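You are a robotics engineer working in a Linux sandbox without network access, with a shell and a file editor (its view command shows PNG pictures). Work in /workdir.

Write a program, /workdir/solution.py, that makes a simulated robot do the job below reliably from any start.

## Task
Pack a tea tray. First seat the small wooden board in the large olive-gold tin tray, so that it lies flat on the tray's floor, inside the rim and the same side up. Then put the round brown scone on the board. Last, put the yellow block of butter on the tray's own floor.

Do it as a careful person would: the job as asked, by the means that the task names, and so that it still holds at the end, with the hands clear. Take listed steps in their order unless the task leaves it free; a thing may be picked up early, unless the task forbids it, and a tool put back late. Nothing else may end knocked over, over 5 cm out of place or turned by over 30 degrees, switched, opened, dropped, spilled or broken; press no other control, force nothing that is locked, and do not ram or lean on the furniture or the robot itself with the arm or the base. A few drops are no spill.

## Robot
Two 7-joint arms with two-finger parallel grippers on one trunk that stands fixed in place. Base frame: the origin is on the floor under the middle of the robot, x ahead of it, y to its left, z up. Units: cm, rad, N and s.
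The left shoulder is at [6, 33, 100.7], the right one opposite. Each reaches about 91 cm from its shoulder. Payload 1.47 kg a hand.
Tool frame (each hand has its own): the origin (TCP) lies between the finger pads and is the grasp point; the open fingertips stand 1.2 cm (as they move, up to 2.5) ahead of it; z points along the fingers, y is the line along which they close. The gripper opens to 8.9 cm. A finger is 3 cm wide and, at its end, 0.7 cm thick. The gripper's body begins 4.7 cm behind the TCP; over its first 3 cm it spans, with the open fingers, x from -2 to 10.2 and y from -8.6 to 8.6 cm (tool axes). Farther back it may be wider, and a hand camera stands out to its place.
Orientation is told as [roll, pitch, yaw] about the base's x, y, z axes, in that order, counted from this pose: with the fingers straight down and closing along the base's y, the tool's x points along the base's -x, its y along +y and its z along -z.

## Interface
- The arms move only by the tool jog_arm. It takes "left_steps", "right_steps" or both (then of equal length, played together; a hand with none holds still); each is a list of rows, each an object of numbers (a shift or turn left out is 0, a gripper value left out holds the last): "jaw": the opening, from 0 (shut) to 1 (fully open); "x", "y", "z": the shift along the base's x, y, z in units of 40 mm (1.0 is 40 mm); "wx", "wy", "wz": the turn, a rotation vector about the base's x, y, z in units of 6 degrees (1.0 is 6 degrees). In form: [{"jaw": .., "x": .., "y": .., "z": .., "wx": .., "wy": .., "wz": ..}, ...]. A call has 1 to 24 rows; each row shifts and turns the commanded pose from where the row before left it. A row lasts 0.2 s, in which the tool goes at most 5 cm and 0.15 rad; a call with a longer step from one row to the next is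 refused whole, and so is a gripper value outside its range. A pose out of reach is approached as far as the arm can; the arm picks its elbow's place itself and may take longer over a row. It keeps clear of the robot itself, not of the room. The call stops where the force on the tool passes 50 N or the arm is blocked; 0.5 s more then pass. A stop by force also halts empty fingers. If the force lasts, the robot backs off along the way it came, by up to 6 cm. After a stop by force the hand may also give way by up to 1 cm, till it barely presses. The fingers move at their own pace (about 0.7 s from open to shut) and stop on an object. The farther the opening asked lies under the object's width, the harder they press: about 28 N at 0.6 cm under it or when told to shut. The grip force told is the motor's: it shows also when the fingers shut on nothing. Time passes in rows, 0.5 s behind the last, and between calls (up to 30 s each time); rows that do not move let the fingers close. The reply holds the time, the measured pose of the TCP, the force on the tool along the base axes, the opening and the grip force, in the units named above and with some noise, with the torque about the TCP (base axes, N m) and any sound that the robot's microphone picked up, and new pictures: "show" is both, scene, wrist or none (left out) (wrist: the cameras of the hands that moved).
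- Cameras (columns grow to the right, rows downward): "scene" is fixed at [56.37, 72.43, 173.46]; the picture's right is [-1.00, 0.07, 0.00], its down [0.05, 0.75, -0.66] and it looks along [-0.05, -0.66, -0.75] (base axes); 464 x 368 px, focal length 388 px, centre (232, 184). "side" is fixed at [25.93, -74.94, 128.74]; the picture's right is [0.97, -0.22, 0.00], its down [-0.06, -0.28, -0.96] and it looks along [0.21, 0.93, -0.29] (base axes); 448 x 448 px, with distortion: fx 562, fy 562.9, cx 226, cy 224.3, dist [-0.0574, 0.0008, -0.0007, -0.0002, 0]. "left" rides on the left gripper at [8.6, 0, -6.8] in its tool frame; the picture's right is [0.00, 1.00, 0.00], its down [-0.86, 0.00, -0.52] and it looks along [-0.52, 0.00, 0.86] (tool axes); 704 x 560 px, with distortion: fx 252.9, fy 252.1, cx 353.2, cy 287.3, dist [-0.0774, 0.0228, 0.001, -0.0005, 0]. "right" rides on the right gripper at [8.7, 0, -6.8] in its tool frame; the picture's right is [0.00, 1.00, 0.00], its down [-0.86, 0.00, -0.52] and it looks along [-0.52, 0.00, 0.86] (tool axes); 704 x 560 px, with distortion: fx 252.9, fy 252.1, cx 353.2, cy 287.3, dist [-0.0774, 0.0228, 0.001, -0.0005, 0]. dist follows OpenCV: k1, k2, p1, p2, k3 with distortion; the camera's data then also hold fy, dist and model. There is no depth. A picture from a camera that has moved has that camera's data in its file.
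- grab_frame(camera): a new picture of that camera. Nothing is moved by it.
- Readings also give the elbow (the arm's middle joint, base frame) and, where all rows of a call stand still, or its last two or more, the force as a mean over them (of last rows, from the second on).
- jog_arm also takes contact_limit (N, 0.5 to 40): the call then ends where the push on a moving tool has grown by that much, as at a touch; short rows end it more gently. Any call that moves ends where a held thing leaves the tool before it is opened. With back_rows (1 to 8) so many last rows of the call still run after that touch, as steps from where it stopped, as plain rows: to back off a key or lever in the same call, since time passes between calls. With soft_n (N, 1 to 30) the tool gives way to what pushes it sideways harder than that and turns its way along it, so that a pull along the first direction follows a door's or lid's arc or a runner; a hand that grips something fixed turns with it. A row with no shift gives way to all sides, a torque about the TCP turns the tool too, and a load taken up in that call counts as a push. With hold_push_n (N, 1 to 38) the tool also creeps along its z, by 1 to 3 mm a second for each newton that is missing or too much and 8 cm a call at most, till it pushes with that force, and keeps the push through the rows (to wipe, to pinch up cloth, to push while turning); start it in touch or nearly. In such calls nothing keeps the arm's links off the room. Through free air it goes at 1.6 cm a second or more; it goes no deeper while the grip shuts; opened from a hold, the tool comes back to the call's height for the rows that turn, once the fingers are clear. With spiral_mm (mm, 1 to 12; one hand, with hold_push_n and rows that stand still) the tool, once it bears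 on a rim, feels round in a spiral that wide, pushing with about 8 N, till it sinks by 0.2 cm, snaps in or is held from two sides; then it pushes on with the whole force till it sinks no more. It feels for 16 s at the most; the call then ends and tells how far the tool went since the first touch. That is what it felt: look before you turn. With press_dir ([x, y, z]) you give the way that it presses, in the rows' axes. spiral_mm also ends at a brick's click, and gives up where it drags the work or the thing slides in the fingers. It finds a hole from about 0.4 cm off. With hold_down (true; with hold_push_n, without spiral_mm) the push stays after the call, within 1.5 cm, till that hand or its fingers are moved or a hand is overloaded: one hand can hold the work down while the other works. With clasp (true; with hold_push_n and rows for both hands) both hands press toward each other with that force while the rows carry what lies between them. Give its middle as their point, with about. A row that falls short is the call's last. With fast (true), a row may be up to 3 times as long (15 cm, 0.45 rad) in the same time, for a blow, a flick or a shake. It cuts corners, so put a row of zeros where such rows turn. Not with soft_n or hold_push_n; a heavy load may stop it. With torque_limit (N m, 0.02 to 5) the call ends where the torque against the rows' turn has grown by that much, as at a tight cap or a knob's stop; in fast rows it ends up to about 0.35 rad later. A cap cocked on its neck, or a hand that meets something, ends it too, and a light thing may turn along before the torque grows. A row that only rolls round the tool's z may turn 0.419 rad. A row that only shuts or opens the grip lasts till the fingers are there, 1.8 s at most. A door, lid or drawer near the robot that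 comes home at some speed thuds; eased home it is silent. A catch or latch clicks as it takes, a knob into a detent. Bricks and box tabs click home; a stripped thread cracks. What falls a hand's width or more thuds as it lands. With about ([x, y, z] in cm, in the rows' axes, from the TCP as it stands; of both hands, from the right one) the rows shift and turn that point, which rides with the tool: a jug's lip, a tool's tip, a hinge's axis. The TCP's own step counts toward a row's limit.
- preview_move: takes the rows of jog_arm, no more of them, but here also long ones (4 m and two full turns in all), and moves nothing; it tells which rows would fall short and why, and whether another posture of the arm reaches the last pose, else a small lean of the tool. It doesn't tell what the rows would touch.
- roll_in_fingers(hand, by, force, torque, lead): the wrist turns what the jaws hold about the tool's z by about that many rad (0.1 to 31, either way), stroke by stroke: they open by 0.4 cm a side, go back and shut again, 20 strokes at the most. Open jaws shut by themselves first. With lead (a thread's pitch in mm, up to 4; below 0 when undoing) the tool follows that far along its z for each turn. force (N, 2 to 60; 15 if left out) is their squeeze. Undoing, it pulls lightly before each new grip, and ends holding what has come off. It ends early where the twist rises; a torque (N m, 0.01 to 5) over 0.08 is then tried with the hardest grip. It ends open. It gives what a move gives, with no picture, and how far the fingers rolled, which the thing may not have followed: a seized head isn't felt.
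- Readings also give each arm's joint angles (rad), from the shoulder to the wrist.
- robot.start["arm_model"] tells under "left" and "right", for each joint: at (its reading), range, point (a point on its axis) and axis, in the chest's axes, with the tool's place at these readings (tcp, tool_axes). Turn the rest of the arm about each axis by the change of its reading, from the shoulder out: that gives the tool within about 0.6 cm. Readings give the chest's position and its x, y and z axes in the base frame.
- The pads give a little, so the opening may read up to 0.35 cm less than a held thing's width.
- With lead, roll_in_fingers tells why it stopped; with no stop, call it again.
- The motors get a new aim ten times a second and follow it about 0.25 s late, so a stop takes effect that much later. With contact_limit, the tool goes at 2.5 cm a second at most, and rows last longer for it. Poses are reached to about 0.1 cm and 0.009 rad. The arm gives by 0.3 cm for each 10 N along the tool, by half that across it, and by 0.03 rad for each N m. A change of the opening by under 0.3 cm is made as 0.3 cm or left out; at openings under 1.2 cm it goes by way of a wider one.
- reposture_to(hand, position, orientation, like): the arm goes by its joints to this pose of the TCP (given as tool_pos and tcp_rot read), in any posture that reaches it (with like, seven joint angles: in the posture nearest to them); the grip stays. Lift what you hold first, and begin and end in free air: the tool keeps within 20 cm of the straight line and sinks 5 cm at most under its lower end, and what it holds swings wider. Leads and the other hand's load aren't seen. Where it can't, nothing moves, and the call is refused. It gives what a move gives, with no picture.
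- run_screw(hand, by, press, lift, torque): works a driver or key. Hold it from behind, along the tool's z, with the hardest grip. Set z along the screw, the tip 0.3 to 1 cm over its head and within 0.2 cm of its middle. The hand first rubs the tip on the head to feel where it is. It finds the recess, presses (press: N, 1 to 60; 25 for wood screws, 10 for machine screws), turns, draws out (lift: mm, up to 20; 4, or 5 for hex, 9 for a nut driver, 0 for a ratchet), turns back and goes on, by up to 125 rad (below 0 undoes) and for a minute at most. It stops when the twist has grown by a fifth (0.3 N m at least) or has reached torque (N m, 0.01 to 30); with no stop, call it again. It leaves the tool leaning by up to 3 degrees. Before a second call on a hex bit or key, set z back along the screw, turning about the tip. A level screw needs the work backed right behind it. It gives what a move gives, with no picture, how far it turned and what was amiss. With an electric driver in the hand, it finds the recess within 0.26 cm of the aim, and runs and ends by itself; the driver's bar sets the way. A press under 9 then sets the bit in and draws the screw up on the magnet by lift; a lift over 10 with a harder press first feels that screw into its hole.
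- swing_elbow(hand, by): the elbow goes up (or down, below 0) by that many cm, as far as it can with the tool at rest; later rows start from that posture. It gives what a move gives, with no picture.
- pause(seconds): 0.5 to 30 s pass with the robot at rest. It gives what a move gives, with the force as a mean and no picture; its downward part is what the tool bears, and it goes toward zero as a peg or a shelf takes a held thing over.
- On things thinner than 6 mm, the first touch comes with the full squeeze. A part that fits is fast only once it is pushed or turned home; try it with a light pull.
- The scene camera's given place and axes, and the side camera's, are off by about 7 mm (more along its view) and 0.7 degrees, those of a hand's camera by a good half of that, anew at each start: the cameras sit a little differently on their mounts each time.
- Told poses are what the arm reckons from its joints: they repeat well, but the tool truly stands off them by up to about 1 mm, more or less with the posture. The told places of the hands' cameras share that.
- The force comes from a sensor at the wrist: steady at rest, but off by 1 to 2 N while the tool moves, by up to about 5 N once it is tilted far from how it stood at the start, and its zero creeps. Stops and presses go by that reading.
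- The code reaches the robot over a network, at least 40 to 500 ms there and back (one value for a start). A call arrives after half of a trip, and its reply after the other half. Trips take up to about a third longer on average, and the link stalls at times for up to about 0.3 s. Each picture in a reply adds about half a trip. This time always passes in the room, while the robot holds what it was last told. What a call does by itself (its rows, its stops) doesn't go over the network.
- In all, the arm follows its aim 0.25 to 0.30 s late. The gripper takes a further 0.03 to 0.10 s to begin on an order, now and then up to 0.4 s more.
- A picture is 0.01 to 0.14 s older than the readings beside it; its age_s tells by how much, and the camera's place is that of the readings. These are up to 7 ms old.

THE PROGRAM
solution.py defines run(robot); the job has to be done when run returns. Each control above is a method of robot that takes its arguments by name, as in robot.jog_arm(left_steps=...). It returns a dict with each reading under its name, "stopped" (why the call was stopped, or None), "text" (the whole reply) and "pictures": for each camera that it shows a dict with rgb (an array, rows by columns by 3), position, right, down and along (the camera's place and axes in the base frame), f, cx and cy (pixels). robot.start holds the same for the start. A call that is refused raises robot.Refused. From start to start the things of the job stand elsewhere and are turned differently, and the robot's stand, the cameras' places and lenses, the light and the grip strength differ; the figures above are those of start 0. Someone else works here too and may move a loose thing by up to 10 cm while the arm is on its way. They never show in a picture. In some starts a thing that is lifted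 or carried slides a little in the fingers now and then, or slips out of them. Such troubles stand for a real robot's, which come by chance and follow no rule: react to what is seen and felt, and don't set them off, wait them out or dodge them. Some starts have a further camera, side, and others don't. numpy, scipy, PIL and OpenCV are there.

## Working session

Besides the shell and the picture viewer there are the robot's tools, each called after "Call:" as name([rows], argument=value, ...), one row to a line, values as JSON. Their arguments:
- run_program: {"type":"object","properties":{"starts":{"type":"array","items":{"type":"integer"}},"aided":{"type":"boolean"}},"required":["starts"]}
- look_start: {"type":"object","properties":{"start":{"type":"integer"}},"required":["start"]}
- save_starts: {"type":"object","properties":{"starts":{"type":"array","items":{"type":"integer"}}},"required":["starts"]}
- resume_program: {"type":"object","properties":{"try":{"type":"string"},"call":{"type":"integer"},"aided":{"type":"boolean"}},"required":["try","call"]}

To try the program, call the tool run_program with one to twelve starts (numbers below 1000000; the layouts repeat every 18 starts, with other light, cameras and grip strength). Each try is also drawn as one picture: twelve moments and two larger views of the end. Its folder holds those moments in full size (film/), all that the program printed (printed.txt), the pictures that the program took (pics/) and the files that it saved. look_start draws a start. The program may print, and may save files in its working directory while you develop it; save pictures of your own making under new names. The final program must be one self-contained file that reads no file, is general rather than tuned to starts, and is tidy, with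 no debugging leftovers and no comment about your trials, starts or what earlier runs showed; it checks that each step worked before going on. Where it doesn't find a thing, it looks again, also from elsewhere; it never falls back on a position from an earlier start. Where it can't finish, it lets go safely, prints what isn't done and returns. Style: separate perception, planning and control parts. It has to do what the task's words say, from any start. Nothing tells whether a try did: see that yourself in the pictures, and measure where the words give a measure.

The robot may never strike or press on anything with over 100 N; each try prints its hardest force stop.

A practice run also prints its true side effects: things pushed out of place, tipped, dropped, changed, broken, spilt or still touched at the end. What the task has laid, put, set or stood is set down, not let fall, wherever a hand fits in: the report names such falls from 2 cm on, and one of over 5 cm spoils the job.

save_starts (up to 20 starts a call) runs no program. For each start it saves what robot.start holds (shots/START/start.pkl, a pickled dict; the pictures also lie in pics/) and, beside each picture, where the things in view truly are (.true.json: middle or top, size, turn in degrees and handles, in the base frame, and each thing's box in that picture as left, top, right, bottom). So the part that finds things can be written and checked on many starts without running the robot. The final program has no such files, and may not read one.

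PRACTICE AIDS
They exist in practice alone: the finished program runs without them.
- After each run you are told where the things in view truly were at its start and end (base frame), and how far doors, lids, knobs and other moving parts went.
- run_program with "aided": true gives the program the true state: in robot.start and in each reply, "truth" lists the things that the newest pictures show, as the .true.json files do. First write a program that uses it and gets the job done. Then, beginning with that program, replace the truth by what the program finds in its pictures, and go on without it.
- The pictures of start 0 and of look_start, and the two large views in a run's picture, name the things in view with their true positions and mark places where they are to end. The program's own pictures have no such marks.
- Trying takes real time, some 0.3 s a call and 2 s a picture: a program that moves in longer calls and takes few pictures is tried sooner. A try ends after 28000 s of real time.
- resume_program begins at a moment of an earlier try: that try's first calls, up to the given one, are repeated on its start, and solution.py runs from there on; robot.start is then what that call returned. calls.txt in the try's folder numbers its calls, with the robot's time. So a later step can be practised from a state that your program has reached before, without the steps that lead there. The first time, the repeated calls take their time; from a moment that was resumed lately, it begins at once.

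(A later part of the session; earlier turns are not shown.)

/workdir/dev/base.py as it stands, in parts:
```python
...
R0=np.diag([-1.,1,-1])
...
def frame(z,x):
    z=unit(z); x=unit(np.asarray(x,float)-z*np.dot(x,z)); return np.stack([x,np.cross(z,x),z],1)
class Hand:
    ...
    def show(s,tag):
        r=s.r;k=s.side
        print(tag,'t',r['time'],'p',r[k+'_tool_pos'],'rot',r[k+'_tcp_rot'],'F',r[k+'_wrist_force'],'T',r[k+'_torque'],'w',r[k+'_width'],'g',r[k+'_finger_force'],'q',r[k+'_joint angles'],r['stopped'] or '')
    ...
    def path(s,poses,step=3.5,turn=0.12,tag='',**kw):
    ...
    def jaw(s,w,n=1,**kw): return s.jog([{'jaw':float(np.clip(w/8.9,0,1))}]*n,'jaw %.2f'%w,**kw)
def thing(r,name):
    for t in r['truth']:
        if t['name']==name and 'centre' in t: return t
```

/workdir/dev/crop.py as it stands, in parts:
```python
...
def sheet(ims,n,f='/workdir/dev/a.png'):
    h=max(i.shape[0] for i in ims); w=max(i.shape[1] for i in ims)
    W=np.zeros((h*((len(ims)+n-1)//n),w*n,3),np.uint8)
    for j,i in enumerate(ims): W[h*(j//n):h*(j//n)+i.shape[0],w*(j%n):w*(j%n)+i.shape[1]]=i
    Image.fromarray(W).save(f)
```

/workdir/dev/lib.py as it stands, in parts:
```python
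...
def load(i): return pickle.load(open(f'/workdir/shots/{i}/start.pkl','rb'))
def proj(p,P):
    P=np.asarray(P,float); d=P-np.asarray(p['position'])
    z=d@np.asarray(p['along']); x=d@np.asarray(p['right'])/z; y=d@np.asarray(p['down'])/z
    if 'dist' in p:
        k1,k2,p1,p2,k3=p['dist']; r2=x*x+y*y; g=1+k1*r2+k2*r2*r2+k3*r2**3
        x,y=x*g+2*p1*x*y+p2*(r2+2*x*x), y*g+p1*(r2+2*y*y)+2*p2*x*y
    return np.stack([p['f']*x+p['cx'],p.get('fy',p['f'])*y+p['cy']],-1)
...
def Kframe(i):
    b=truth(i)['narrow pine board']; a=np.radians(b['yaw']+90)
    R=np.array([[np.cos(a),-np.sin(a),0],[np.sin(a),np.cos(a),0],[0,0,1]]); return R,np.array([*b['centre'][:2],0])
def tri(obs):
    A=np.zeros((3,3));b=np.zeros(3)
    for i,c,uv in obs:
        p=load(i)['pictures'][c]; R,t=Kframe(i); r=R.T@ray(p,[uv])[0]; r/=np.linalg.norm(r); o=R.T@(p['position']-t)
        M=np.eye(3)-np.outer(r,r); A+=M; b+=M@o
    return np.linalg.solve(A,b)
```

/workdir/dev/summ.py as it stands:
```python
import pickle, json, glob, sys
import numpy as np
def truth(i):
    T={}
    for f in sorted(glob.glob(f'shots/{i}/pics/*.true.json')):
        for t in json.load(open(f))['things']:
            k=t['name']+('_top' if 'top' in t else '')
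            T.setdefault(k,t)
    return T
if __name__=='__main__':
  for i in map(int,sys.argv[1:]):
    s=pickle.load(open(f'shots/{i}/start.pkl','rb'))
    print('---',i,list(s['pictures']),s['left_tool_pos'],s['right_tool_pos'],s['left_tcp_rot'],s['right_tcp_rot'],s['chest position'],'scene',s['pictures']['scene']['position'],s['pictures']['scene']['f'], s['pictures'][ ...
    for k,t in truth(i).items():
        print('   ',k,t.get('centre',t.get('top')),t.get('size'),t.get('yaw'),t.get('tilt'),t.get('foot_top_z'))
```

View /workdir/runs/002_start1/film.png

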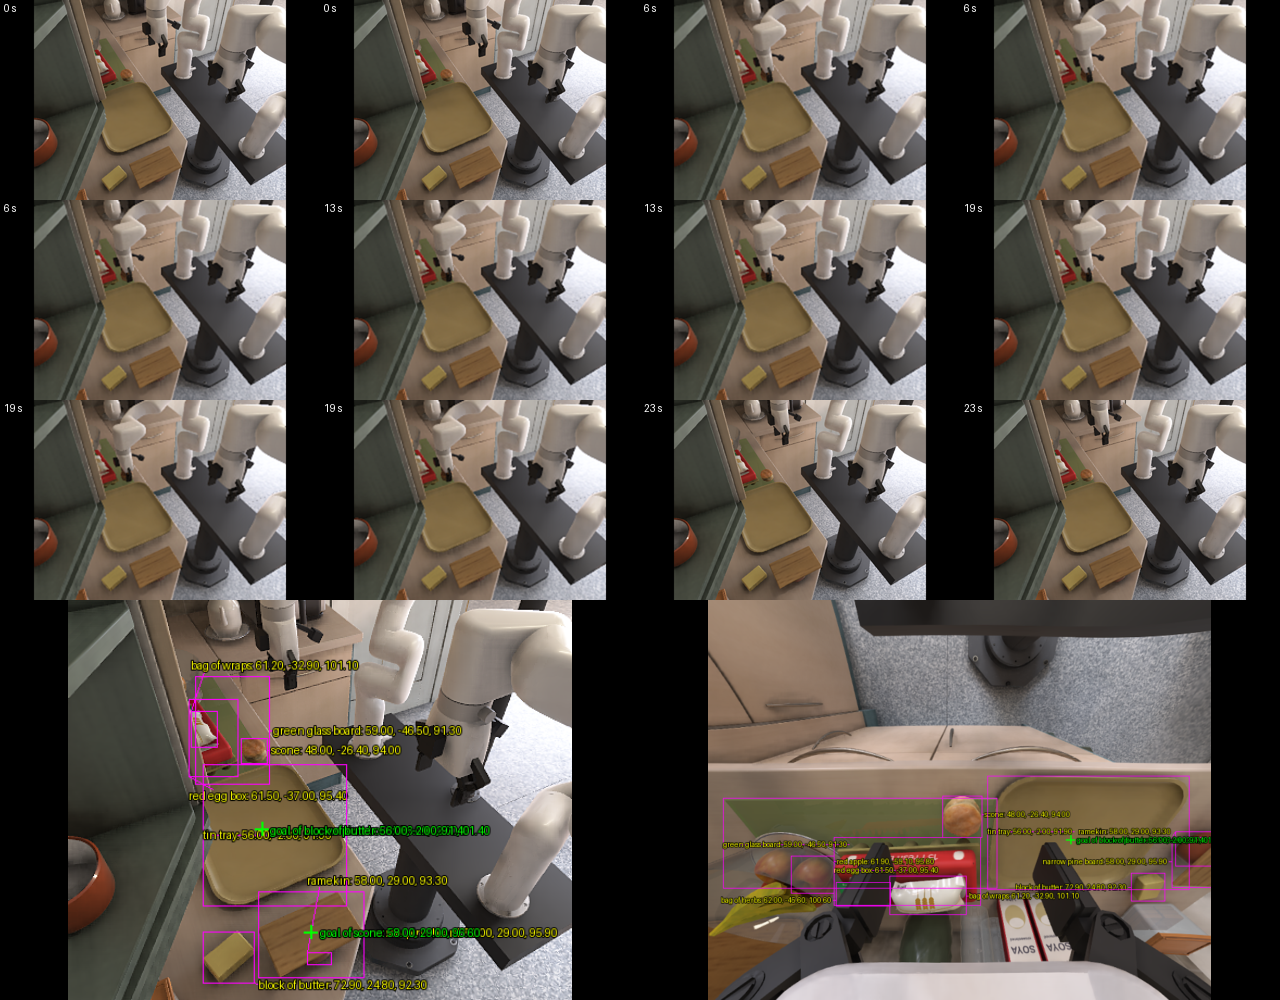

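```bash
cd /workdir; cat > dev/kin.py <<'E'
import numpy as np
from scipy.spatial.transform import Rotation as Rot
def spin(axis,angle):
    x,y,z=axis; K=np.array([[0,-z,y],[z,0,-x],[-y,x,0]])
    return np.eye(3)+np.sin(angle)*K+(1-np.cos(angle))*K@K
class Kin:
    def __init__(s,start,side):
        m=start['arm_model'][side]; C=np.array(start['chest axes']).T; c=np.array(start['chest position'])
        s.at=np.array(m['at']); s.lo,s.hi=np.array(m['range']).T
        s.pts=np.array(m['point'])@C.T+c; a=np.array(m['axis'])@C.T; s.ax=a/np.linalg.norm(a,axis=1)[:,None]
        s.tcp=C@m['tcp']+c; s.R=C@np.array(m['tool_axes']).T
    def fk(s,q):
        R=np.eye(3); t=np.zeros(3); P=np.empty((7,3)); A=np.empty((7,3))
        for i in range(7):
            P[i]=R@s.pts[i]+t; A[i]=R@s.ax[i]
            R=R@spin(s.ax[i],q[i]-s.at[i]); t=P[i]-R@s.pts[i]
        return R@s.tcp+t,R@s.R,P,A
    def ik(s,p,Q,q,n=40):
        q=np.array(q,float)
        for _ in range(n):
            t,R,P,A=s.fk(q)
            e=np.r_[(p-t)/30,Rot.from_matrix(Q@R.T).as_rotvec()]
            err=np.linalg.norm(e)
            if err<1e-3: break
            J=np.vstack([np.cross(A,t-P).T/30,A.T])
            e*=min(1,.3/err)
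            dq=J.T@np.linalg.solve(J@J.T+1e-3*np.eye(6),e)
            stuck=((q<=s.lo+.05)&(dq<0))|((q>=s.hi-.05)&(dq>0))
            if stuck.any():
                J[:,stuck]=0; dq=J.T@np.linalg.solve(J@J.T+1e-3*np.eye(6),e)
            q=np.clip(q+dq,s.lo+.05,s.hi-.05)
        return q,err
    def follow(s,p,Q,q,n=15):
        t,R,_,_=s.fk(q); w=Rot.from_matrix(Q@R.T).as_rotvec(); out=[]
        for f in np.linspace(0,1,n+1)[1:]:
            q,e=s.ik(t+(p-t)*f,Rot.from_rotvec(w*f).as_matrix()@R,q); out.append((q,e))
        return out
E
python3 - <<'E'
import sys; sys.path.insert(0,'dev')
from lib import *; from kin import *; from base import frame,R0
np.set_printoptions(precision=2,suppress=True,linewidth=170)
s=load(1); K=Kin(s,'right'); q=K.at; print(q)
for p,qq in [([45.01,-26.51,109.94],[0.538,-0.291,-0.311,1.944,-0.087,1.475,-2.896]),([47.99,-26.55,101.05],[0.527,-0.185,-0.346,2.101,-0.068,1.215,-2.932]),([48.02,-26.45,94.18],[0.52,-0.124,-0.354,2.244,-0.052,1.016,-2.944]),([37.95,-26.53,113.99],[0.52,-0.496,-0.222,1.997,-0.106,1.628,-2.822])]:
    q=K.follow(np.array(p),R0,q)[-1][0]; print(q,np.array(qq),K.fk(np.array(qq))[0]-p)
for i in range(18):
    s=load(i); print(i,np.array(s['left_joint angles']),np.array(s['left_elbow']),np.array(s['right_joint angles']),np.array(s['right_elbow']))
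for i in [0,1,2,12,15,16]:
  s=load(i); K=Kin(s,'left'); R,t=Kframe(i)
  for sg in (1,-1):
    q=K.at
    for nm,P,th in [('pre',[-16,0,99],15),('pinch',[-8.5,0,96],15),('tray',[-11,-34,98],20),('rel',[-11,-34,94],55)]:
        th=np.radians(th); o=K.follow(R@P+t,R@frame([np.cos(th),0,-np.sin(th)],[0,sg,0]),q); q=o[-1][0]
        if nm in('pinch','rel'): print(i,sg,nm,q,'err %.3f'%max(e for _,e in o),K.fk(q)[2][3],K.fk(q)[2][4])
E
```

```text
[ 0.7  -0.19 -0.05  1.62 -0.01  1.71 -2.49]
[ 0.54 -0.29 -0.32  1.94 -0.09  1.48 -2.89] [ 0.54 -0.29 -0.31  1.94 -0.09  1.48 -2.9 ] [-0.    0.02  0.03]
[ 0.54 -0.19 -0.36  2.1  -0.07  1.22 -2.93] [ 0.53 -0.18 -0.35  2.1  -0.07  1.22 -2.93] [0.02 0.   0.03]
[ 0.54 -0.13 -0.37  2.25 -0.05  1.01 -2.94] [ 0.52 -0.12 -0.35  2.24 -0.05  1.02 -2.94] [ 0.   -0.04  0.01]
[ 0.54 -0.5  -0.24  1.99 -0.11  1.63 -2.82] [ 0.52 -0.5  -0.22  2.   -0.11  1.63 -2.82] [-0.02 -0.06 -0.03]
0 [ 1.56 -1.03 -0.58  1.87 -0.59  2.13 -2.25] [  8.7   55.91 119.51] [ 0.8  -0.14  0.07  1.53  0.01  1.75 -2.27] [  6.41 -32.   130.4 ]
1 [ 1.19 -0.76 -0.42  1.94 -0.3   1.9  -2.37] [  1.8   49.31 125.3 ] [ 0.7  -0.19 -0.04  1.62 -0.01  1.71 -2.49] [  5.79 -33.42 130.49]
2 [-0.7  -0.23 -0.12  1.76 -0.02  1.61  2.33] [  4.4   32.39 130.4 ] [ 0.97 -0.32 -0.3   1.81 -0.09  1.63 -2.46] [  4.9  -37.41 130.1 ]
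3 [ 1.1  -0.41 -0.4   1.74 -0.16  1.78 -2.45] [  4.49  40.51 129.49] [ 0.76 -0.21 -0.1   1.69 -0.02  1.66 -2.48] [  5.7  -34.01 130.4 ]
4 [ 1.42 -0.73 -0.69  1.85 -0.46  1.87 -2.42] [  6.81  49.7  125.29] [ 0.66 -0.15 -0.01  1.5  -0.    1.79 -2.5 ] [  6.7  -32.61 130.5 ]
5 [ 1.47 -0.6  -0.76  1.8  -0.41  1.78 -2.43] [  8.29  46.59 127.08] [ 0.62 -0.13  0.    1.38  0.    1.89 -2.52] [  7.1  -32.22 130.41]
6 [ 1.23 -0.57 -0.45  1.7  -0.26  1.96 -2.4 ] [  4.11  45.   127.91] [ 0.78 -0.19 -0.13  1.58 -0.03  1.76 -2.49] [  6.11 -33.79 130.5 ]
7 [-0.96 -0.21  0.01  1.7   0.    1.66  2.18] [  5.49  32.21 130.4 ] [ 0.62 -0.08  0.06  1.42  0.    1.8  -2.46] [  8.11 -31.08 130.31]
8 [ 1.5  -0.8  -0.66  1.76 -0.5   2.01 -2.37] [  8.    51.19 124.21] [ 0.77 -0.07  0.1   1.34  0.01  1.88 -2.27] [  7.78 -30.5  130.3 ]
9 [-0.76 -0.15 -0.1   1.48 -0.01  1.81  2.28] [  6.29  34.   130.42] [ 1.07 -0.33 -0.38  1.73 -0.12  1.72 -2.44] [  5.39 -38.1  130.01]
10 [-0.59 -0.24 -0.24  1.77 -0.06  1.6   2.31] [  3.69  32.9  130.4 ] [ 1.07 -0.35 -0.38  1.8  -0.13  1.67 -2.44] [  4.99 -38.81 129.9 ]
11 [ 0.96 -0.46 -0.32  1.65 -0.15  1.92 -2.52] [  2.48  40.8  129.19] [ 1.01 -0.26 -0.33  1.58 -0.09  1.81 -2.47] [  6.  -36.1 130.3]
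12 [-1.51 -0.13 -0.04  1.44 -0.01  1.83  1.59] [  5.9   34.4  130.41] [ 0.83 -0.11  0.08  1.55  0.01  1.7  -2.24] [  7.   -31.31 130.39]
13 [-0.87 -0.2  -0.06  1.67 -0.01  1.68  2.21] [  5.2   32.61 130.48] [ 0.8  -0.19 -0.15  1.5  -0.03  1.83 -2.5 ] [  6.3 -33.9 130.5]
14 [-0.58 -0.17 -0.33  1.52 -0.05  1.78  2.23] [  5.09  34.4  130.4 ] [ 0.72 -0.26  0.09  1.71  0.02  1.69 -2.33] [  3.72 -34.3  130.4 ]
15 [-0.97 -0.14 -0.01  1.48  0.    1.81  2.16] [  6.51  33.8  130.51] [ 0.74 -0.21  0.07  1.52  0.02  1.83 -2.33] [  5.11 -33.38 130.4 ]
16 [ 1.21 -0.62 -0.47  1.98 -0.27  1.73 -2.37] [  3.51  46.39 127.18] [ 1.04 -0.37 -0.36  1.79 -0.13  1.7  -2.45] [  4.51 -39.11 129.78]
17 [-1.34 -0.33  0.71  1.44  0.23  1.95  2.56] [  8.1   26.79 129.71] [ 0.7   0.03  0.07  1.41 -0.01  1.71 -2.36] [ 10.3  -28.81 129.9 ]
0 1 pinch [ 3.   -1.97  0.58  3.11 -0.85  3.06 -3.  ] err 0.805 [34.02 39.77 93.22] [  5.28  40.73 113.37]
0 1 rel [ 2.35 -1.03 -1.3   2.34 -1.63  1.41 -3.  ] err 0.029 [ 26.75  46.79 117.  ] [ 33.42  12.42 114.27]
0 -1 pinch [ 0.86 -1.97 -1.78  2.88 -2.69  0.83 -0.79] err 0.000 [-7.47 56.38 88.17] [24.26 44.35 97.18]
0 -1 rel [ 2.73 -1.97 -1.02  2.4  -2.25  2.29 -0.18] err 0.001 [33.52 40.   91.71] [ 31.73  12.49 113.46]
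1 1 pinch [ 1.05 -0.78 -1.07  2.87 -2.76  0.77 -2.48] err 0.001 [  0.61  51.51 123.37] [ 26.87  35.   106.89]
1 1 rel [-0.38  0.52  1.43  2.08 -1.31  1.04 -3.  ] err 0.001 [ 22.1   33.83 125.72] [ 33.69   2.52 114.8 ]
1 -1 pinch [ 1.09 -0.84 -1.13  2.88 -2.75  0.8   0.58] err 0.001 [  0.78  53.23 121.88] [ 26.74  35.34 106.41]
1 -1 rel [ 1.7   0.17 -0.88  2.15 -0.64  0.55 -0.22] err 0.000 [  8.89  24.2  129.  ] [ 31.51   2.41 113.28]
2 1 pinch [-0.87 -1.65  1.65  2.78  2.68  0.59  0.5 ] err 0.000 [-8.93  7.37 98.1 ] [24.72 17.35 98.85]
2 1 rel [-1.94 -0.72  2.88  1.2   2.71 -0.95 -0.34] err 0.000 [ 15.63  11.93 119.41] [ 34.92 -17.16 115.67]
2 -1 pinch [-0.87 -1.09  1.42  2.72  3.    0.41  2.8 ] err 0.001 [ -6.61  10.1  114.97] [ 26.32  16.84 104.83]
2 -1 rel [-1.79 -0.77  2.56  1.18  3.   -0.92  2.62] err 0.000 [ 13.86  10.6  118.68] [ 35.94 -16.6  116.38]
12 1 pinch [-3.   -0.85  0.79  3.11  1.24  2.06 -1.03] err 0.864 [ 25.98  34.01 122.74] [ -2.62  44.29 105.16]
12 1 rel [-3.   -1.97 -0.46  2.42  0.49  3.02  0.07] err 0.391 [34.2  26.76 93.52] [ 23.52  15.5  125.02]
12 -1 pinch [-3.   -0.86  0.79  3.11  1.24  2.06  2.12] err 0.861 [ 26.01  34.   122.72] [ -2.63  44.27 105.19]
12 -1 rel [-3.   -1.97  3.    3.11 -0.41  3.06 -1.25] err 1.037 [30.76 30.33 84.41] [-3.45 36.26 89.68]
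15 1 pinch [ 0.19  0.31 -0.24  2.65 -0.07 -1.12  1.66] err 0.000 [ 19.67  31.71 127.14] [33.7  34.67 95.08]
15 1 rel [ 0.54  0.65  0.41  1.36  2.24 -0.92 -0.27] err 0.000 [ 23.38  20.13 121.17] [ 44.53  -7.31 115.39]
15 -1 pinch [-1.29 -0.25  1.29  2.5   3.    0.61  1.91] err 0.001 [  9.28  26.09 129.48] [ 37.51  31.49 109.31]
15 -1 rel [-2.08 -0.67  2.65  1.28  3.   -0.78  2.38] err 0.000 [ 18.93  15.14 120.71] [ 47.13  -5.5  117.22]
16 1 pinch [ 1.2  -0.44 -0.75  2.79 -2.41  0.9  -2.26] err 0.000 [  6.08  42.65 128.88] [ 27.18  23.84 108.05]
16 1 rel [ 0.15  0.63  1.09  1.74 -1.28  1.15 -3.  ] err 0.001 [ 24.39  25.43 122.88] [ 33.68  -7.46 114.81]
16 -1 pinch [-1.14 -1.44  1.45  2.9  -0.41 -0.9   0.08] err 0.001 [ -1.4    4.52 105.22] [ 25.83  26.58 102.98]
16 -1 rel [-1.38 -0.52  2.25  1.83 -0.18  0.62 -0.43] err 0.000 [  6.79  15.08 124.48] [ 30.24  -8.1  112.39]
```

Call:
save_starts(starts=[18,19,20,21,22,23,24,25,26,27,28,29,30,31,32,33,34,35])

```text
shots/18: start.pkl, pics/000_scene.true.json, pics/000_right.true.json, pics/000_left.true.json, pics/000_side.true.json
shots/19: start.pkl, pics/000_scene.true.json, pics/000_right.true.json, pics/000_left.true.json, pics/000_side.true.json
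shots/20: start.pkl, pics/000_scene.true.json, pics/000_right.true.json, pics/000_left.true.json, pics/000_side.true.json
shots/21: start.pkl, pics/000_scene.true.json, pics/000_right.true.json, pics/000_left.true.json, pics/000_side.true.json
shots/22: start.pkl, pics/000_scene.true.json, pics/000_right.true.json, pics/000_left.true.json, pics/000_side.true.json
shots/23: start.pkl, pics/000_scene.true.json, pics/000_right.true.json, pics/000_left.true.json, pics/000_side.true.json
shots/24: start.pkl, pics/000_scene.true.json, pics/000_right.true.json, pics/000_left.true.json, pics/000_side.true.json
shots/25: start.pkl, pics/000_scene.true.json, pics/000_right.true.json, pics/000_left.true.json, pics/000_side.true.json
shots/26: start.pkl, pics/000_scene.true.json, pics/000_right.true.json, pics/000_left.true.json, pics/000_side.true.json
shots/27: start.pkl, pics/000_scene.true.json, pics/000_right.true.json, pics/000_left.true.json, pics/000_side.true.json
shots/28: start.pkl, pics/000_scene.true.json, pics/000_right.true.json, pics/000_left.true.json, pics/000_side.true.json
shots/29: start.pkl, pics/000_scene.true.json, pics/000_right.true.json, pics/000_left.true.json, pics/000_side.true.json
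shots/30: start.pkl, pics/000_scene.true.json, pics/000_right.true.json, pics/000_left.true.json, pics/000_side.true.json
shots/31: start.pkl, pics/000_scene.true.json, pics/000_right.true.json, pics/000_left.true.json, pics/000_side.true.json
shots/32: start.pkl, pics/000_scene.true.json, pics/000_right.true.json, pics/000_left.true.json, pics/000_side.true.json
shots/33: start.pkl, pics/000_scene.true.json, pics/000_right.true.json, pics/000_left.true.json, pics/000_side.true.json
shots/34: start.pkl, pics/000_scene.true.json, pics/000_right.true.json, pics/000_left.true.json, pics/000_side.true.json
shots/35: start.pkl, pics/000_scene.true.json, pics/000_right.true.json, pics/000_left.true.json, pics/000_side.true.json
```

```bash
cd /workdir; python3 dev/summ.py 18 19 30 35 | cut -c1-200; python3 -c "import matplotlib; print(matplotlib.__version__)"; python3 -c "import sklearn"; python3 - <<'E'
import sys; sys.path.insert(0,'dev')
from lib import *; from crop import *
def pts(t,kind):
    a=np.radians(t['yaw']); c=np.array(t['centre']); sx,sy,sz=t['size']
    g=np.linspace(-.3,.3,9); U,V=np.meshgrid(g*sx,g*sy); U=U.ravel();V=V.ravel()
    if kind=='scone': U*=.7;V*=.7
    z=91.4 if kind=='tin tray' else c[2]+sz/2-(0.6 if kind=='scone' else 0)
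    return np.stack([c[0]+U*np.cos(a)-V*np.sin(a),c[1]+U*np.sin(a)+V*np.cos(a),U*0+z],1)
rows=[]
for i in range(36):
    s=load(i); T=truth(i); R,t=Kframe(i)
    for c,p in s['pictures'].items():
        row={}
        for k in ['tin tray','narrow pine board','block of butter','scone','counter']:
            if k=='counter': P=np.array([[x,y,91] for x in (-16.5,-15.5) for y in range(-80,-52,2)]+[[x,-9.5,91] for x in range(-14,14)])@R.T+t
            elif k in T: P=pts(T[k],k)
            else: continue
            uv=np.round(proj(p,P)).astype(int); h,w=p['rgb'].shape[:2]
            ok=(uv[:,0]>=0)&(uv[:,0]<w)&(uv[:,1]>=0)&(uv[:,1]<h)
            if ok.mean()>.7: row[k]=np.median(p['rgb'][uv[ok,1],uv[ok,0]],0)
        rows.append((i,c,row))
pickle.dump(rows,open('dev/cols.pkl','wb'))
col={'tin tray':(0,160,0),'narrow pine board':(255,128,0),'block of butter':(230,230,0),'scone':(255,0,0),'counter':(0,128,255)}
ims=[]
for mode in range(3):
  im=np.zeros((500,500,3),np.uint8)
  for i,c,row in rows:
    for k,v in row.items():
        l=np.log(v+1)
        if mode>0:
            if 'tin tray' not in row: continue
            l=l-np.log(row['tin tray']+1)+np.log([140,125,65])
        x=l[0]-l[1]; y=(l[1]-l[2]) if mode<2 else l[1]-4.2
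        cv2.circle(im,(int((x+.1)*600),int(500-y*400)),3,col[k],-1 if c in('left','right') else 1)
  for x in np.arange(0,.8,.1): cv2.putText(im,'%.1f'%x,(int((x+.1)*600),495),0,.4,(255,255,255))
  for y in np.arange(0,1.3,.2): cv2.putText(im,'%.1f'%y,(0,int(500-y*400)),0,.4,(255,255,255))
  ims.append(im)
sheet(ims,3)
E
```

```text
--- 18 ['scene', 'right', 'left', 'side'] [24.84, 68.4, 122.97] [39.03, -3.15, 118.29] [0.002, 0.0, 0.002] [0.0, 0.0, 0.0] [-0.0, 0.02, 100.7] scene [ 39.32  95.86 174.66] 503.2 (368, 464, 3)
    narrow pine board [58.0, 39.0, 95.9] [10.0, 17.0, 0.8] -90.0 0 [95.5, 96.3]
    tin tray_top [53.4, 12.3, 91.4] [27.0, 33.0] -177.0 None None
    scone [47.8, -17.9, 94.0] [6.9, 6.8, 4.8] 96.0 0 [91.6, 96.4]
    block of butter [76.9, 28.6, 92.3] [8.0, 5.0, 2.7] 103.0 0 [91.0, 93.7]
    tin tray [53.4, 12.3, 91.9] [30.0, 36.0, 1.8] -177.0 0 [91.0, 92.8]
    bag of wraps [61.3, -22.9, 101.1] None None None None
    red egg box [61.5, -27.0, 95.4] [29.0, 14.0, 7.6] -86.0 0 [91.6, 99.2]
    bag of herbs [62.0, -35.6, 100.6] None None None None
    soya carton [79.0, 5.5, 101.4] [7.2, 6.2, 20.8] -82.0 0 [91.0, 111.8]
--- 19 ['scene', 'right', 'left', 'side'] [36.4, 28.57, 115.79] [38.11, -8.97, 122.61] [0.0, 0.0, -0.002] [0.0, 0.0, 0.0] [-0.0, 0.01, 100.7] scene [ 64.46  57.09 175.55] 388.9 (368, 464, 3)
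    narrow pine board [58.0, 29.0, 95.9] [10.0, 17.0, 0.8] -90.0 0 [95.5, 96.3]
    tin tray_top [56.0, -2.0, 91.4] [27.0, 33.0] 0.0 None None
    scone [48.0, -26.5, 94.0] [6.9, 6.8, 4.8] 170.0 0 [91.6, 96.4]
    block of butter [72.9, 24.8, 92.3] [8.0, 5.0, 2.7] 17.0 0 [91.0, 93.7]
    ramekin [58.0, 29.0, 93.3] [8.6, 8.4, 4.5] -90.0 0 [91.0, 95.5]
    tin tray [56.0, -2.0, 91.9] [30.0, 36.0, 1.8] 0.0 0 [91.0, 92.8]
    bag of wraps [61.2, -32.9, 101.1] None None None None
--- 30 ['scene', 'right', 'left', 'side'] [6.82, 73.05, 115.62] [38.82, 5.33, 112.03] [0.0, 0.0, 0.0] [0.0, 0.0, 0.0] [-0.01, 0.02, 100.72] scene [ 85.95 -12.06 166.38] 393.5 (368, 464, 3)
    narrow pine board [17.0, 65.1, 95.9] [10.0, 17.0, 0.8] -45.0 0 [95.5, 96.3]
    tin tray_top [37.5, 41.7, 91.4] [27.0, 33.0] 45.0 None None
    scone [55.1, 12.9, 94.0] [6.9, 6.8, 4.8] 37.0 0 [91.6, 96.4]
    block of butter [20.7, 79.7, 92.3] [8.0, 5.0, 2.7] 25.0 0 [91.0, 93.7]
    ramekin [17.0, 65.1, 93.3] [8.6, 8.4, 4.5] -45.0 0 [91.0, 95.5]
    bag of wraps [63.0, 23.6, 101.1] None None None None
    red egg box [66.1, 20.9, 95.4] [29.0, 14.0, 7.6] -41.0 0 [91.6, 99.2]
    biscuit tub lid [34.6, 89.8, 99.9] [13.6, 10.6, 0.8] -45.0 0 [99.5, 100.3]
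    bag of herbs [72.6, 15.1, 100.6] None None None None
    shortcake biscuit [32.5, 91.9, 94.4] [5.5, 8.0, 1.2] -47.0 0 [93.8, 95.0]
    green glass board [71.1, 12.4, 91.3] [53.0, 27.0, 0.6] -45.0 0 [91.0, 91.6]
    biscuit tub [34.6, 89.8, 95.2] [13.0, 10.0, 8.5] -45.0 0 [91.0, 99.5]
--- 35 ['scene', 'right', 'left', 'side'] [37.01, 32.21, 120.95] [31.84, -3.34, 115.82] [-0.002, -0.002, -0.002] [0.0, -0.002, 0.001] [-0.01, 0.01, 100.71] scene [ 45.86 -60.29 179.33] 357.3 (368, 464
    narrow pine board [58.0, 39.0, 95.9] [10.0, 17.0, 0.8] -90.0 0 [95.5, 96.3]
    tin tray_top [52.4, 13.3, 91.4] [27.0, 33.0] -3.0 None None
    scone [47.9, -31.0, 94.0] [6.9, 6.8, 4.8] 8.0 0 [91.6, 96.4]
    block of butter [68.8, 46.4, 92.3] [8.0, 5.0, 2.7] 133.0 0 [91.0, 93.7]
    ramekin [58.0, 39.0, 93.3] [8.6, 8.4, 4.5] -90.0 0 [91.0, 95.5]
    tin tray [52.4, 13.3, 91.9] [30.0, 36.0, 1.8] -3.0 0 [91.0, 92.8]
    bag of wraps [61.2, -22.9, 101.1] None None None None
    red egg box [61.5, -27.0, 95.4] [29.0, 14.0, 7.6] -86.0 0 [91.6, 99.2]Traceback (most recent call last):
  File "<string>", line 1, in <module>
    import matplotlib; print(matplotlib.__version__)
    ^^^^^^^^^^^^^^^^^
ModuleNotFoundError: No module named 'matplotlib'
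Traceback (most recent call last):
  File "<string>", line 1, in <module>
    import sklearn
ModuleNotFoundError: No module named 'sklearn'
```

View /workdir/dev/a.png

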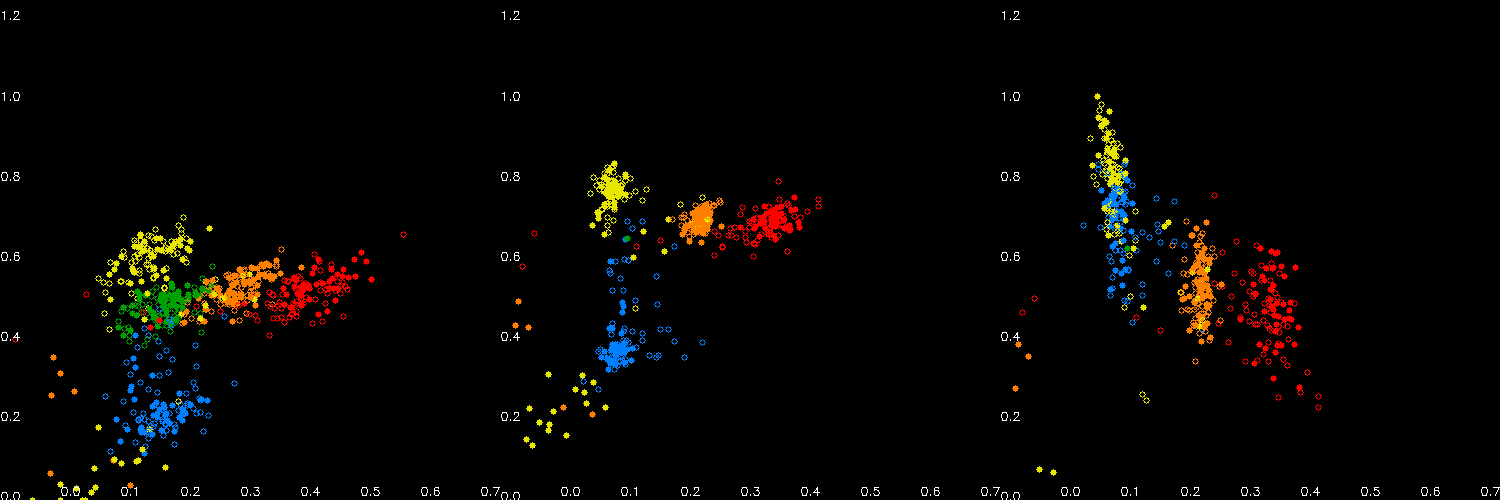

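```bash
cd /workdir; python3 - <<'E'
import sys; sys.path.insert(0,'dev')
from lib import *; from kin import *; from base import frame,R0
np.set_printoptions(precision=2,suppress=True,linewidth=170)
for i in [0,1,2,7,12,15,16,17]:
  s=load(i); K=Kin(s,'left'); R,t=Kframe(i)
  for sg in (-1,):
    q=K.at
    for nm,P,th in [('look',[-12,0,114],90),('pre',[-6.8,14,100],10),('pinch',[-6.8,4,96],10),('tray',[-9,-30,97],30),('rel',[-9,-30,94],55)]:
        th=np.radians(th); o=K.follow(R@P+t,R@frame([0,-np.cos(th),-np.sin(th)],[sg,0,0]),q); q=o[-1][0]
        if nm in('pinch','rel'): print(i,sg,nm,q,'err %.3f'%max(e for _,e in o),K.fk(q)[2][3],K.fk(q)[2][4])
E
cat dev/base.py > solution.py; cat >> solution.py <<'E'
def tool(th): 
    th=np.radians(th); return frame([0,-np.cos(th),-np.sin(th)],[-1,0,0])
def tip(w):
    return np.interp(w,[0,3,5,7,8.9],[2.45,2.35,2.15,1.75,1.2])
def run(robot):
    L=Hand(robot,'left'); H=Hand(robot,'right')
    b=np.array(thing(robot.start,'narrow pine board')['centre']); t=np.array(thing(robot.start,'tin tray')['centre'])
    def B(tag):
        L.r=robot.grab_frame(camera='scene'); x=thing(L.r,'narrow pine board'); print('   BOARD',tag,x and (x['centre'],x['yaw'],x['tilt'],x['foot_top_z']))
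    H.path([([36,-25,118],None)],tag='park'); L.r=H.r
    L.path([(b+[-12,0,18],None)],tag='look',show='wrist')
    L.path([(b+[-6.8,14,4],tool(5),4),(b+[-6.8,11,.6],tool(5))],tag='pre',show='both')
    L.path([(b+[-6.8,3.8,0],tool(5))],tag='in',contact_limit=5,show='wrist')
    L.jaw(0,4); B('closed')
    L.path([(b+[-6.8,3.8,3],tool(5))],step=1,tag='lift',show='wrist'); B('lift')
    L.r=robot.pause(seconds=1); L.show('pause')
    far=np.array([t[0]-6.8,t[1]-9,91.4])
    def held(th,h):
        Q=tool(th); return far+[0,0,h]-Q[:,2]*8.8-Q[:,1]*.4,Q
    L.path([(b+[-6.8,-8,4],tool(5)),held(30,1.5)],step=2,tag='carry',show='wrist'); B('carried')
    L.path([held(30,-1)],step=.3,tag='down',contact_limit=2); B('down')
    p,Q=L.p,L.R
    edge=p-Q[:,2]*1.2+Q[:,1]*.4
    far=edge+Q[:,2]*10
    def under(al,th,w,back):
        e=far+10*np.array([0,np.cos(np.radians(al)),np.sin(np.radians(al))]); Q=tool(th)
        return e+Q[:,2]*(back-tip(w))-Q[:,1]*w/2,Q,w
    for st in [(30,30,1.5,3.5),(27,33,2.5,3.2),(22,38,3.5,2.6),(17,44,4,2),(13,50,4,1.5),(10,55,4,1.0),(7,55,4,.4)]:
        L.path([under(*st)],step=.5,turn=.05,tag=str(st)); B('')
    P,Q,w=under(6,55,4,0)
    L.path([(P+[0,2.5,.3],Q)],step=.4,tag='out'); B('out')
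    L.path([(P+[-5,8,18],tool(90),8.9)],tag='up',show='wrist'); B('end')
E
```

```text
0 -1 pinch [ 1.55 -1.97 -1.3   1.71 -0.55  1.62 -2.84] err 0.001 [10.4  60.6  90.49] [43.94 67.7  98.06]
0 -1 rel [ 2.05 -1.4  -1.38  2.19 -1.03  1.08 -2.08] err 0.001 [ 23.78  56.11 106.72] [ 45.27  28.59 110.43]
1 -1 pinch [ 1.49 -1.69 -1.54  2.02 -0.31  1.23 -3.  ] err 0.000 [ 8.95 62.41 97.34] [43.68 57.49 99.2 ]
1 -1 rel [ 2.31 -0.83 -1.63  2.13 -0.51  0.64 -2.27] err 0.001 [ 24.54  45.54 120.3 ] [ 44.09  17.92 110.9 ]
2 -1 pinch [-1.08  0.48  0.75  2.05  0.95  1.49  2.35] err 0.000 [ 17.04  46.2  125.  ] [ 45.83  51.37 105.59]
2 -1 rel [ 1.58  0.41 -1.11  1.97  1.16  0.98  3.  ] err 0.001 [ 10.62  19.16 126.67] [ 41.46   7.31 114.81]
7 -1 pinch [-0.99  0.49  0.54  1.95  0.92  1.63  2.33] err 0.000 [ 18.02  46.28 124.47] [ 45.94  56.36 105.7 ]
7 -1 rel [ 1.37  0.2  -0.91  2.08  0.97  0.87  3.  ] err 0.001 [ 11.83  24.99 128.76] [ 41.46  12.31 114.81]
12 -1 pinch [-1.7   0.43 -0.22  1.9   0.57  2.16  1.89] err 0.000 [  2.66  49.66 125.15] [ -8.73  77.73 107.39]
12 -1 rel [-1.25 -1.03  0.47  2.89  0.99  1.51  2.69] err 0.000 [  1.11  10.69 119.79] [ 18.84  40.78 116.13]
15 -1 pinch [-2.94 -1.38  1.69  1.42  2.32  2.69  2.55] err 0.013 [ 35.34  32.43 105.74] [ 54.9   61.57 104.46]
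15 -1 rel [-1.89 -1.51  1.25  1.75  2.07  2.12  2.88] err 0.000 [ 19.83   6.87 104.1 ] [ 51.66  16.55 115.34]
16 -1 pinch [ 1.59 -1.61 -1.59  2.21 -0.27  0.93 -3.  ] err 0.000 [11.77 62.18 99.46] [43.67 47.48 99.26]
16 -1 rel [ 2.75 -0.7  -1.9   1.94 -0.32  0.55 -2.28] err 0.001 [ 26.46  36.12 122.13] [ 44.05   7.87 110.91]
17 -1 pinch [-1.3   0.76  0.8   1.7   0.63  1.67  2.5 ] err 0.001 [ 15.68  54.09 119.35] [ 45.13  66.51 104.79]
17 -1 rel [-1.    0.02  1.31  2.23  0.77  0.87  2.95] err 0.001 [ 11.35  31.93 129.96] [ 41.54  21.97 115.05]
```

Call:
run_program(starts=[1], aided=true)

```text
start 1: the program crashed; ended at 14 s after 6 calls; force stops 0; side effects: ring board is still touched; picture: runs/004_start1/film.png
truly, at the start (base frame, cm): narrow pine board middle [58.0, 29.0, 95.9], turned -90.0 degrees; tin tray top [56.0, -2.0, 91.4], turned 0.0 degrees; scone middle [48.0, -26.5, 94.0], turned 170.0 degrees; block of butter middle [72.9, 24.8, 92.3], turned 17.0 degrees; tin tray middle [56.0, -2.0, 91.9], turned 0.0 degrees; bag of wraps middle [61.2, -32.9, 101.1]; ramekin middle [58.0, 29.0, 93.3], turned -90.0 degrees; red egg box middle [61.5, -37.0, 95.4], turned -86.0 degrees; soya carton middle [79.0, -4.5, 101.4], turned -82.0 degrees
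truly, at the end (base frame, cm): narrow pine board middle [58.0, 29.0, 96.1], turned -90.0 degrees; tin tray top [56.0, -2.0, 91.4], turned 0.0 degrees; scone middle [48.0, -26.5, 94.0], turned 170.0 degrees; block of butter middle [72.9, 24.8, 92.3], turned 17.0 degrees; ramekin middle [58.0, 29.0, 93.3], turned -90.0 degrees; bag of wraps middle [61.2, -32.9, 101.1]; banana stand middle [62.0, 31.0, 66.3], turned -90.0 degrees; tin tray middle [56.0, -2.0, 91.9], turned 0.0 degrees; red egg box middle [61.5, -37.0, 95.4], turned -86.0 degrees; old catalogue middle [63.9, 20.3, 64.2], turned -90.0 degrees; old catalogue middle [64.7, 22.4, 63.6], turned -90.0 degrees; biscuit tub middle [88.0, 34.0, 95.2], turned -90.0 degrees; shortcake biscuit middle [88.0, 31.0, 94.4], turned -88.0 degrees; shortcake biscuit middle [88.0, 31.0, 93.2], turned -89.0 degrees; biscuit tub lid middle [88.0, 34.0, 99.9], turned -90.0 degrees; shortcake biscuit middle [88.0, 37.0, 94.4], turned -92.0 degrees
park t 1.7 p [36.0, -25.01, 117.96] rot [0.002, -0.002, 0.0] F [0.5, 0.2, 0.0] T [-0.02, 0.09, 0.0] w 8.88 g 0.0 q [0.599, -0.501, -0.218, 1.88, -0.106, 1.751, -2.756] 
look t 3.5 p [46.05, 29.02, 113.96] rot [0.0, 0.004, -0.002] F [0.2, -0.4, 0.4] T [0.05, 0.02, 0.0] w 8.88 g 0.0 q [1.33, -0.454, -0.918, 1.765, -0.356, 1.662, -2.712] 
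pre t 7.5 p [51.16, 40.02, 96.49] rot [-1.487, 0.002, 0.005] F [-1.8, 0.4, -1.5] T [-0.22, -0.02, 0.26] w 4.04 g 0.0 q [1.48, -1.794, -1.494, 1.826, -0.302, 1.436, -2.997] 
in t 11.5 p [51.2, 32.83, 95.87] rot [-1.476, -0.002, 0.003] F [-1.0, 0.0, -2.2] T [-0.32, -0.01, 0.13] w 4.04 g 0.2 q [1.489, -1.817, -1.534, 2.012, -0.356, 1.244, -2.965] 
jaw 0.00 t 13.7 p [51.17, 32.79, 96.24] rot [-1.498, -0.016, -0.002] F [-1.2, -0.7, 5.2] T [-0.87, -0.31, 0.15] w 0.84 g 28.0 q [1.492, -1.831, -1.529, 2.009, -0.347, 1.25, -2.978] 
   BOARD closed ([58.0, 29.0, 96.1], -90.0, 3, [95.3, 97.0])
Traceback (most recent call last):
  File "solution.py", line 58, in run
    L.path([(b+[-6.8,3.8,3],tool(5))],step=1,tag='lift',show='wrist'); B('lift')
    ~~~~~~^^^^^^^^^^^^^^^^^^^^^^^^^^^^^^^^^^^^^^^^^^^^^^^^^^^^^^^^^^^
  File "solution.py", line 23, in path
    p,R=s.p,s.R; rows=[]
        ^^^
  File "solution.py", line 12, in p
    def p(s): return np.array(s.r[s.side+'_tool_pos'])
                              ~~~^^^^^^^^^^^^^^^^^^^^
KeyError: 'left_tool_pos'
```

```bash
cd /workdir; sed -i "s/L.r=robot.grab_frame(camera='scene'); x=thing(L.r,/x=thing(robot.grab_frame(camera='scene'),/" solution.py
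```

```text
(no output)
```

Call:
run_program(starts=[1], aided=true)

```text
start 1: the program ran to its end; ended at 44 s after 31 calls; force stops 0; side effects: none; picture: runs/005_start1/film.png
truly, at the start (base frame, cm): narrow pine board middle [58.0, 29.0, 95.9], turned -90.0 degrees; tin tray top [56.0, -2.0, 91.4], turned 0.0 degrees; scone middle [48.0, -26.5, 94.0], turned 170.0 degrees; block of butter middle [72.9, 24.8, 92.3], turned 17.0 degrees; tin tray middle [56.0, -2.0, 91.9], turned 0.0 degrees; bag of wraps middle [61.2, -32.9, 101.1]; ramekin middle [58.0, 29.0, 93.3], turned -90.0 degrees; red egg box middle [61.5, -37.0, 95.4], turned -86.0 degrees; soya carton middle [79.0, -4.5, 101.4], turned -82.0 degrees
truly, at the end (base frame, cm): narrow pine board middle [55.5, -8.0, 91.8], turned -79.0 degrees; tin tray top [56.0, -2.0, 91.4], turned 0.0 degrees; scone middle [48.0, -26.5, 94.0], turned 170.0 degrees; block of butter middle [72.9, 24.8, 92.3], turned 17.0 degrees; tin tray middle [56.0, -2.0, 91.9], turned 0.0 degrees; bag of wraps middle [61.2, -32.9, 101.1]; ramekin middle [58.0, 29.0, 93.3], turned -90.0 degrees; red egg box middle [61.5, -37.0, 95.4], turned -86.0 degrees; bag of herbs middle [62.0, -45.6, 100.6]; soya carton middle [79.0, -4.5, 101.4], turned -82.0 degrees; green glass board middle [59.0, -46.5, 91.3], turned -90.0 degrees; soya carton middle [80.0, -12.5, 101.4], turned -85.0 degrees; pan unit drawer middle [59.5, -11.2, 77.2], slid to 0.0 (shut 0.0, open 37.0); mint sauce jar middle [85.0, 6.0, 96.3], turned -90.0 degrees
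truly, parts that move: pan unit drawer slides from 0 (shut) to 370 (open) mm: 0 at the start, 0 to 0 on the way, 0 at the end
.003, 0.0] F [-1.0, -0.5, -1.9] T [-0.2, 0.03, 0.1] w 0.8 g 27.7 q [2.262, -1.197, -1.63, 2.232, -0.581, 0.349, -2.402] stopped in row 8 (left hand): the force on the tool changed by as much as was asked; the commanded pose now lies on the row's line, as far along as the tool got
   BOARD down ([56.0, -6.8, 94.3], -90.0, 30, [91.4, 97.1])
(30, 30, 1.5, 3.5) t 27.4 p [49.14, -3.67, 96.48] rot [-1.049, -0.003, 0.0] F [-1.0, 0.2, -2.3] T [-0.25, -0.05, 0.12] w 1.52 g 0.8 q [2.262, -1.194, -1.621, 2.231, -0.578, 0.353, -2.396] 
   BOARD  ([56.0, -6.9, 94.2], -89.0, 29, [91.4, 96.9])
(27, 33, 2.5, 3.2) t 29.0 p [49.24, -3.48, 96.54] rot [-0.993, 0.002, 0.002] F [-1.0, 0.2, -2.2] T [-0.24, -0.05, 0.1] w 2.52 g 0.9 q [2.265, -1.141, -1.611, 2.211, -0.569, 0.396, -2.363] 
   BOARD  ([55.9, -7.0, 93.9], -87.0, 25, [91.4, 96.3])
(22, 38, 3.5, 2.6) t 30.6 p [49.11, -3.03, 96.28] rot [-0.907, 0.002, 0.002] F [-0.7, 0.1, -1.9] T [-0.14, -0.04, 0.07] w 3.56 g 0.2 q [2.267, -1.07, -1.602, 2.197, -0.565, 0.452, -2.325] 
   BOARD  ([55.5, -7.9, 92.9], -81.0, 13, [91.4, 94.4])
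(17, 44, 4, 2) t 32.4 p [49.17, -2.75, 95.86] rot [-0.803, 0.002, -0.004] F [-0.5, 0.2, -1.4] T [-0.15, -0.04, 0.06] w 3.92 g 0.0 q [2.288, -0.991, -1.6, 2.161, -0.56, 0.531, -2.286] 
   BOARD  ([55.5, -8.0, 91.8], -79.0, 0, [91.4, 92.2])
(13, 50, 4, 1.5) t 34.4 p [49.21, -2.29, 95.45] rot [-0.702, -0.004, -0.003] F [-0.8, -0.5, -1.1] T [-0.04, -0.1, 0.09] w 3.92 g 0.1 q [2.309, -0.918, -1.604, 2.128, -0.562, 0.602, -2.253] 
   BOARD  ([55.5, -8.0, 91.8], -79.0, 0, [91.4, 92.2])
(10, 55, 4, 1.0) t 36.1 p [49.25, -2.12, 95.23] rot [-0.613, 0.003, 0.003] F [-0.3, -0.1, -1.5] T [-0.12, -0.03, 0.03] w 3.92 g 0.0 q [2.344, -0.857, -1.614, 2.087, -0.555, 0.675, -2.218] 
   BOARD  ([55.5, -8.0, 91.8], -79.0, 0, [91.4, 92.2])
(7, 55, 4, 0.4) t 37.5 p [49.08, -1.65, 95.3] rot [-0.606, -0.001, 0.004] F [-0.4, 0.1, -1.1] T [-0.09, -0.04, 0.03] w 3.92 g 0.1 q [2.323, -0.85, -1.602, 2.1, -0.557, 0.679, -2.22] 
   BOARD  ([55.5, -8.0, 91.8], -79.0, 0, [91.4, 92.2])
out t 40.1 p [49.14, 1.05, 95.71] rot [-0.614, 0.002, -0.005] F [-0.1, 0.1, -1.1] T [-0.1, -0.01, 0.01] w 3.92 g 0.0 q [2.224, -0.881, -1.55, 2.133, -0.552, 0.717, -2.265] 
   BOARD out ([55.5, -8.0, 91.8], -79.0, 0, [91.4, 92.2])
up t 43.4 p [44.2, 6.61, 113.41] rot [0.0, -0.003, 0.004] F [0.0, -0.3, -0.1] T [0.05, 0.01, -0.01] w 8.88 g 0.1 q [2.297, -0.41, -1.356, 1.569, -0.405, 1.656, -2.217] 
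   BOARD end ([55.5, -8.0, 91.8], -79.0, 0, [91.4, 92.2])
```

```bash
cd /workdir; cat dev/base.py dev/kin.py > solution.py; cat >> solution.py <<'E'
def run(robot):
    L=Hand(robot,'left'); K=Kin(robot.start,'left')
    def rp(q,tag):
        p,R,_,_=K.fk(np.array(q)); print('want',np.round(q,2),p.round(1))
        try:
            L.r=robot.reposture_to(hand='left',position=p.tolist(),orientation=Rot.from_matrix(R@R0.T).as_euler('xyz').tolist(),like=list(map(float,q))); L.show(tag); print('   ',L.r['text'].split('\n')[-1])
        except robot.Refused as e: print('refused',e)
    q=L.q
    rp(q+[0,0,0,0,0,0,.3],'small')
    rp(q+[0,0,0,0,0,0,3.2],'j7')
    rp([0,-.3,0,1.7,0,1.7,0],'mid')
    rp([-.99,.3,.54,1.8,.92,1.63,2.33],'other')
    rp([0,-.3,0,1.7,0,1.7,0],'mid')
    t=thing(robot.start,'block of butter'); c=np.array(t['centre']); a=np.radians(t['yaw']); u=np.array([np.cos(a),np.sin(a),0]); u*=np.sign(u[0])
    Q=frame(u*np.sin(.55)-[0,0,np.cos(.55)],u); P=c+[0,0,1.45]-u*.6
    L.path([(P-Q[:,2]*15+[-5,0,3],Q,7.5),(P-Q[:,2]*8,Q)],tag='pre',show='wrist')
    L.path([(P,Q)],tag='at',contact_limit=5,show='wrist')
    for w in [5.8,5.45,5.1,4.75,4.4]:
        L.jaw(w,2)
        if L.r['left_finger_force']>3: break
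    L.jaw(0,2)
    L.path([(P+[0,0,2],Q)],tag='lift',step=1,show='wrist'); print(thing(L.r,'block of butter'))
    L.path([(P+[0,0,-.5],Q)],tag='down',step=.15,contact_limit=3)
    L.jaw(7.5,2)
    L.path([(P-Q[:,2]*12,Q)],tag='out')
E
```

```text
(no output)
```

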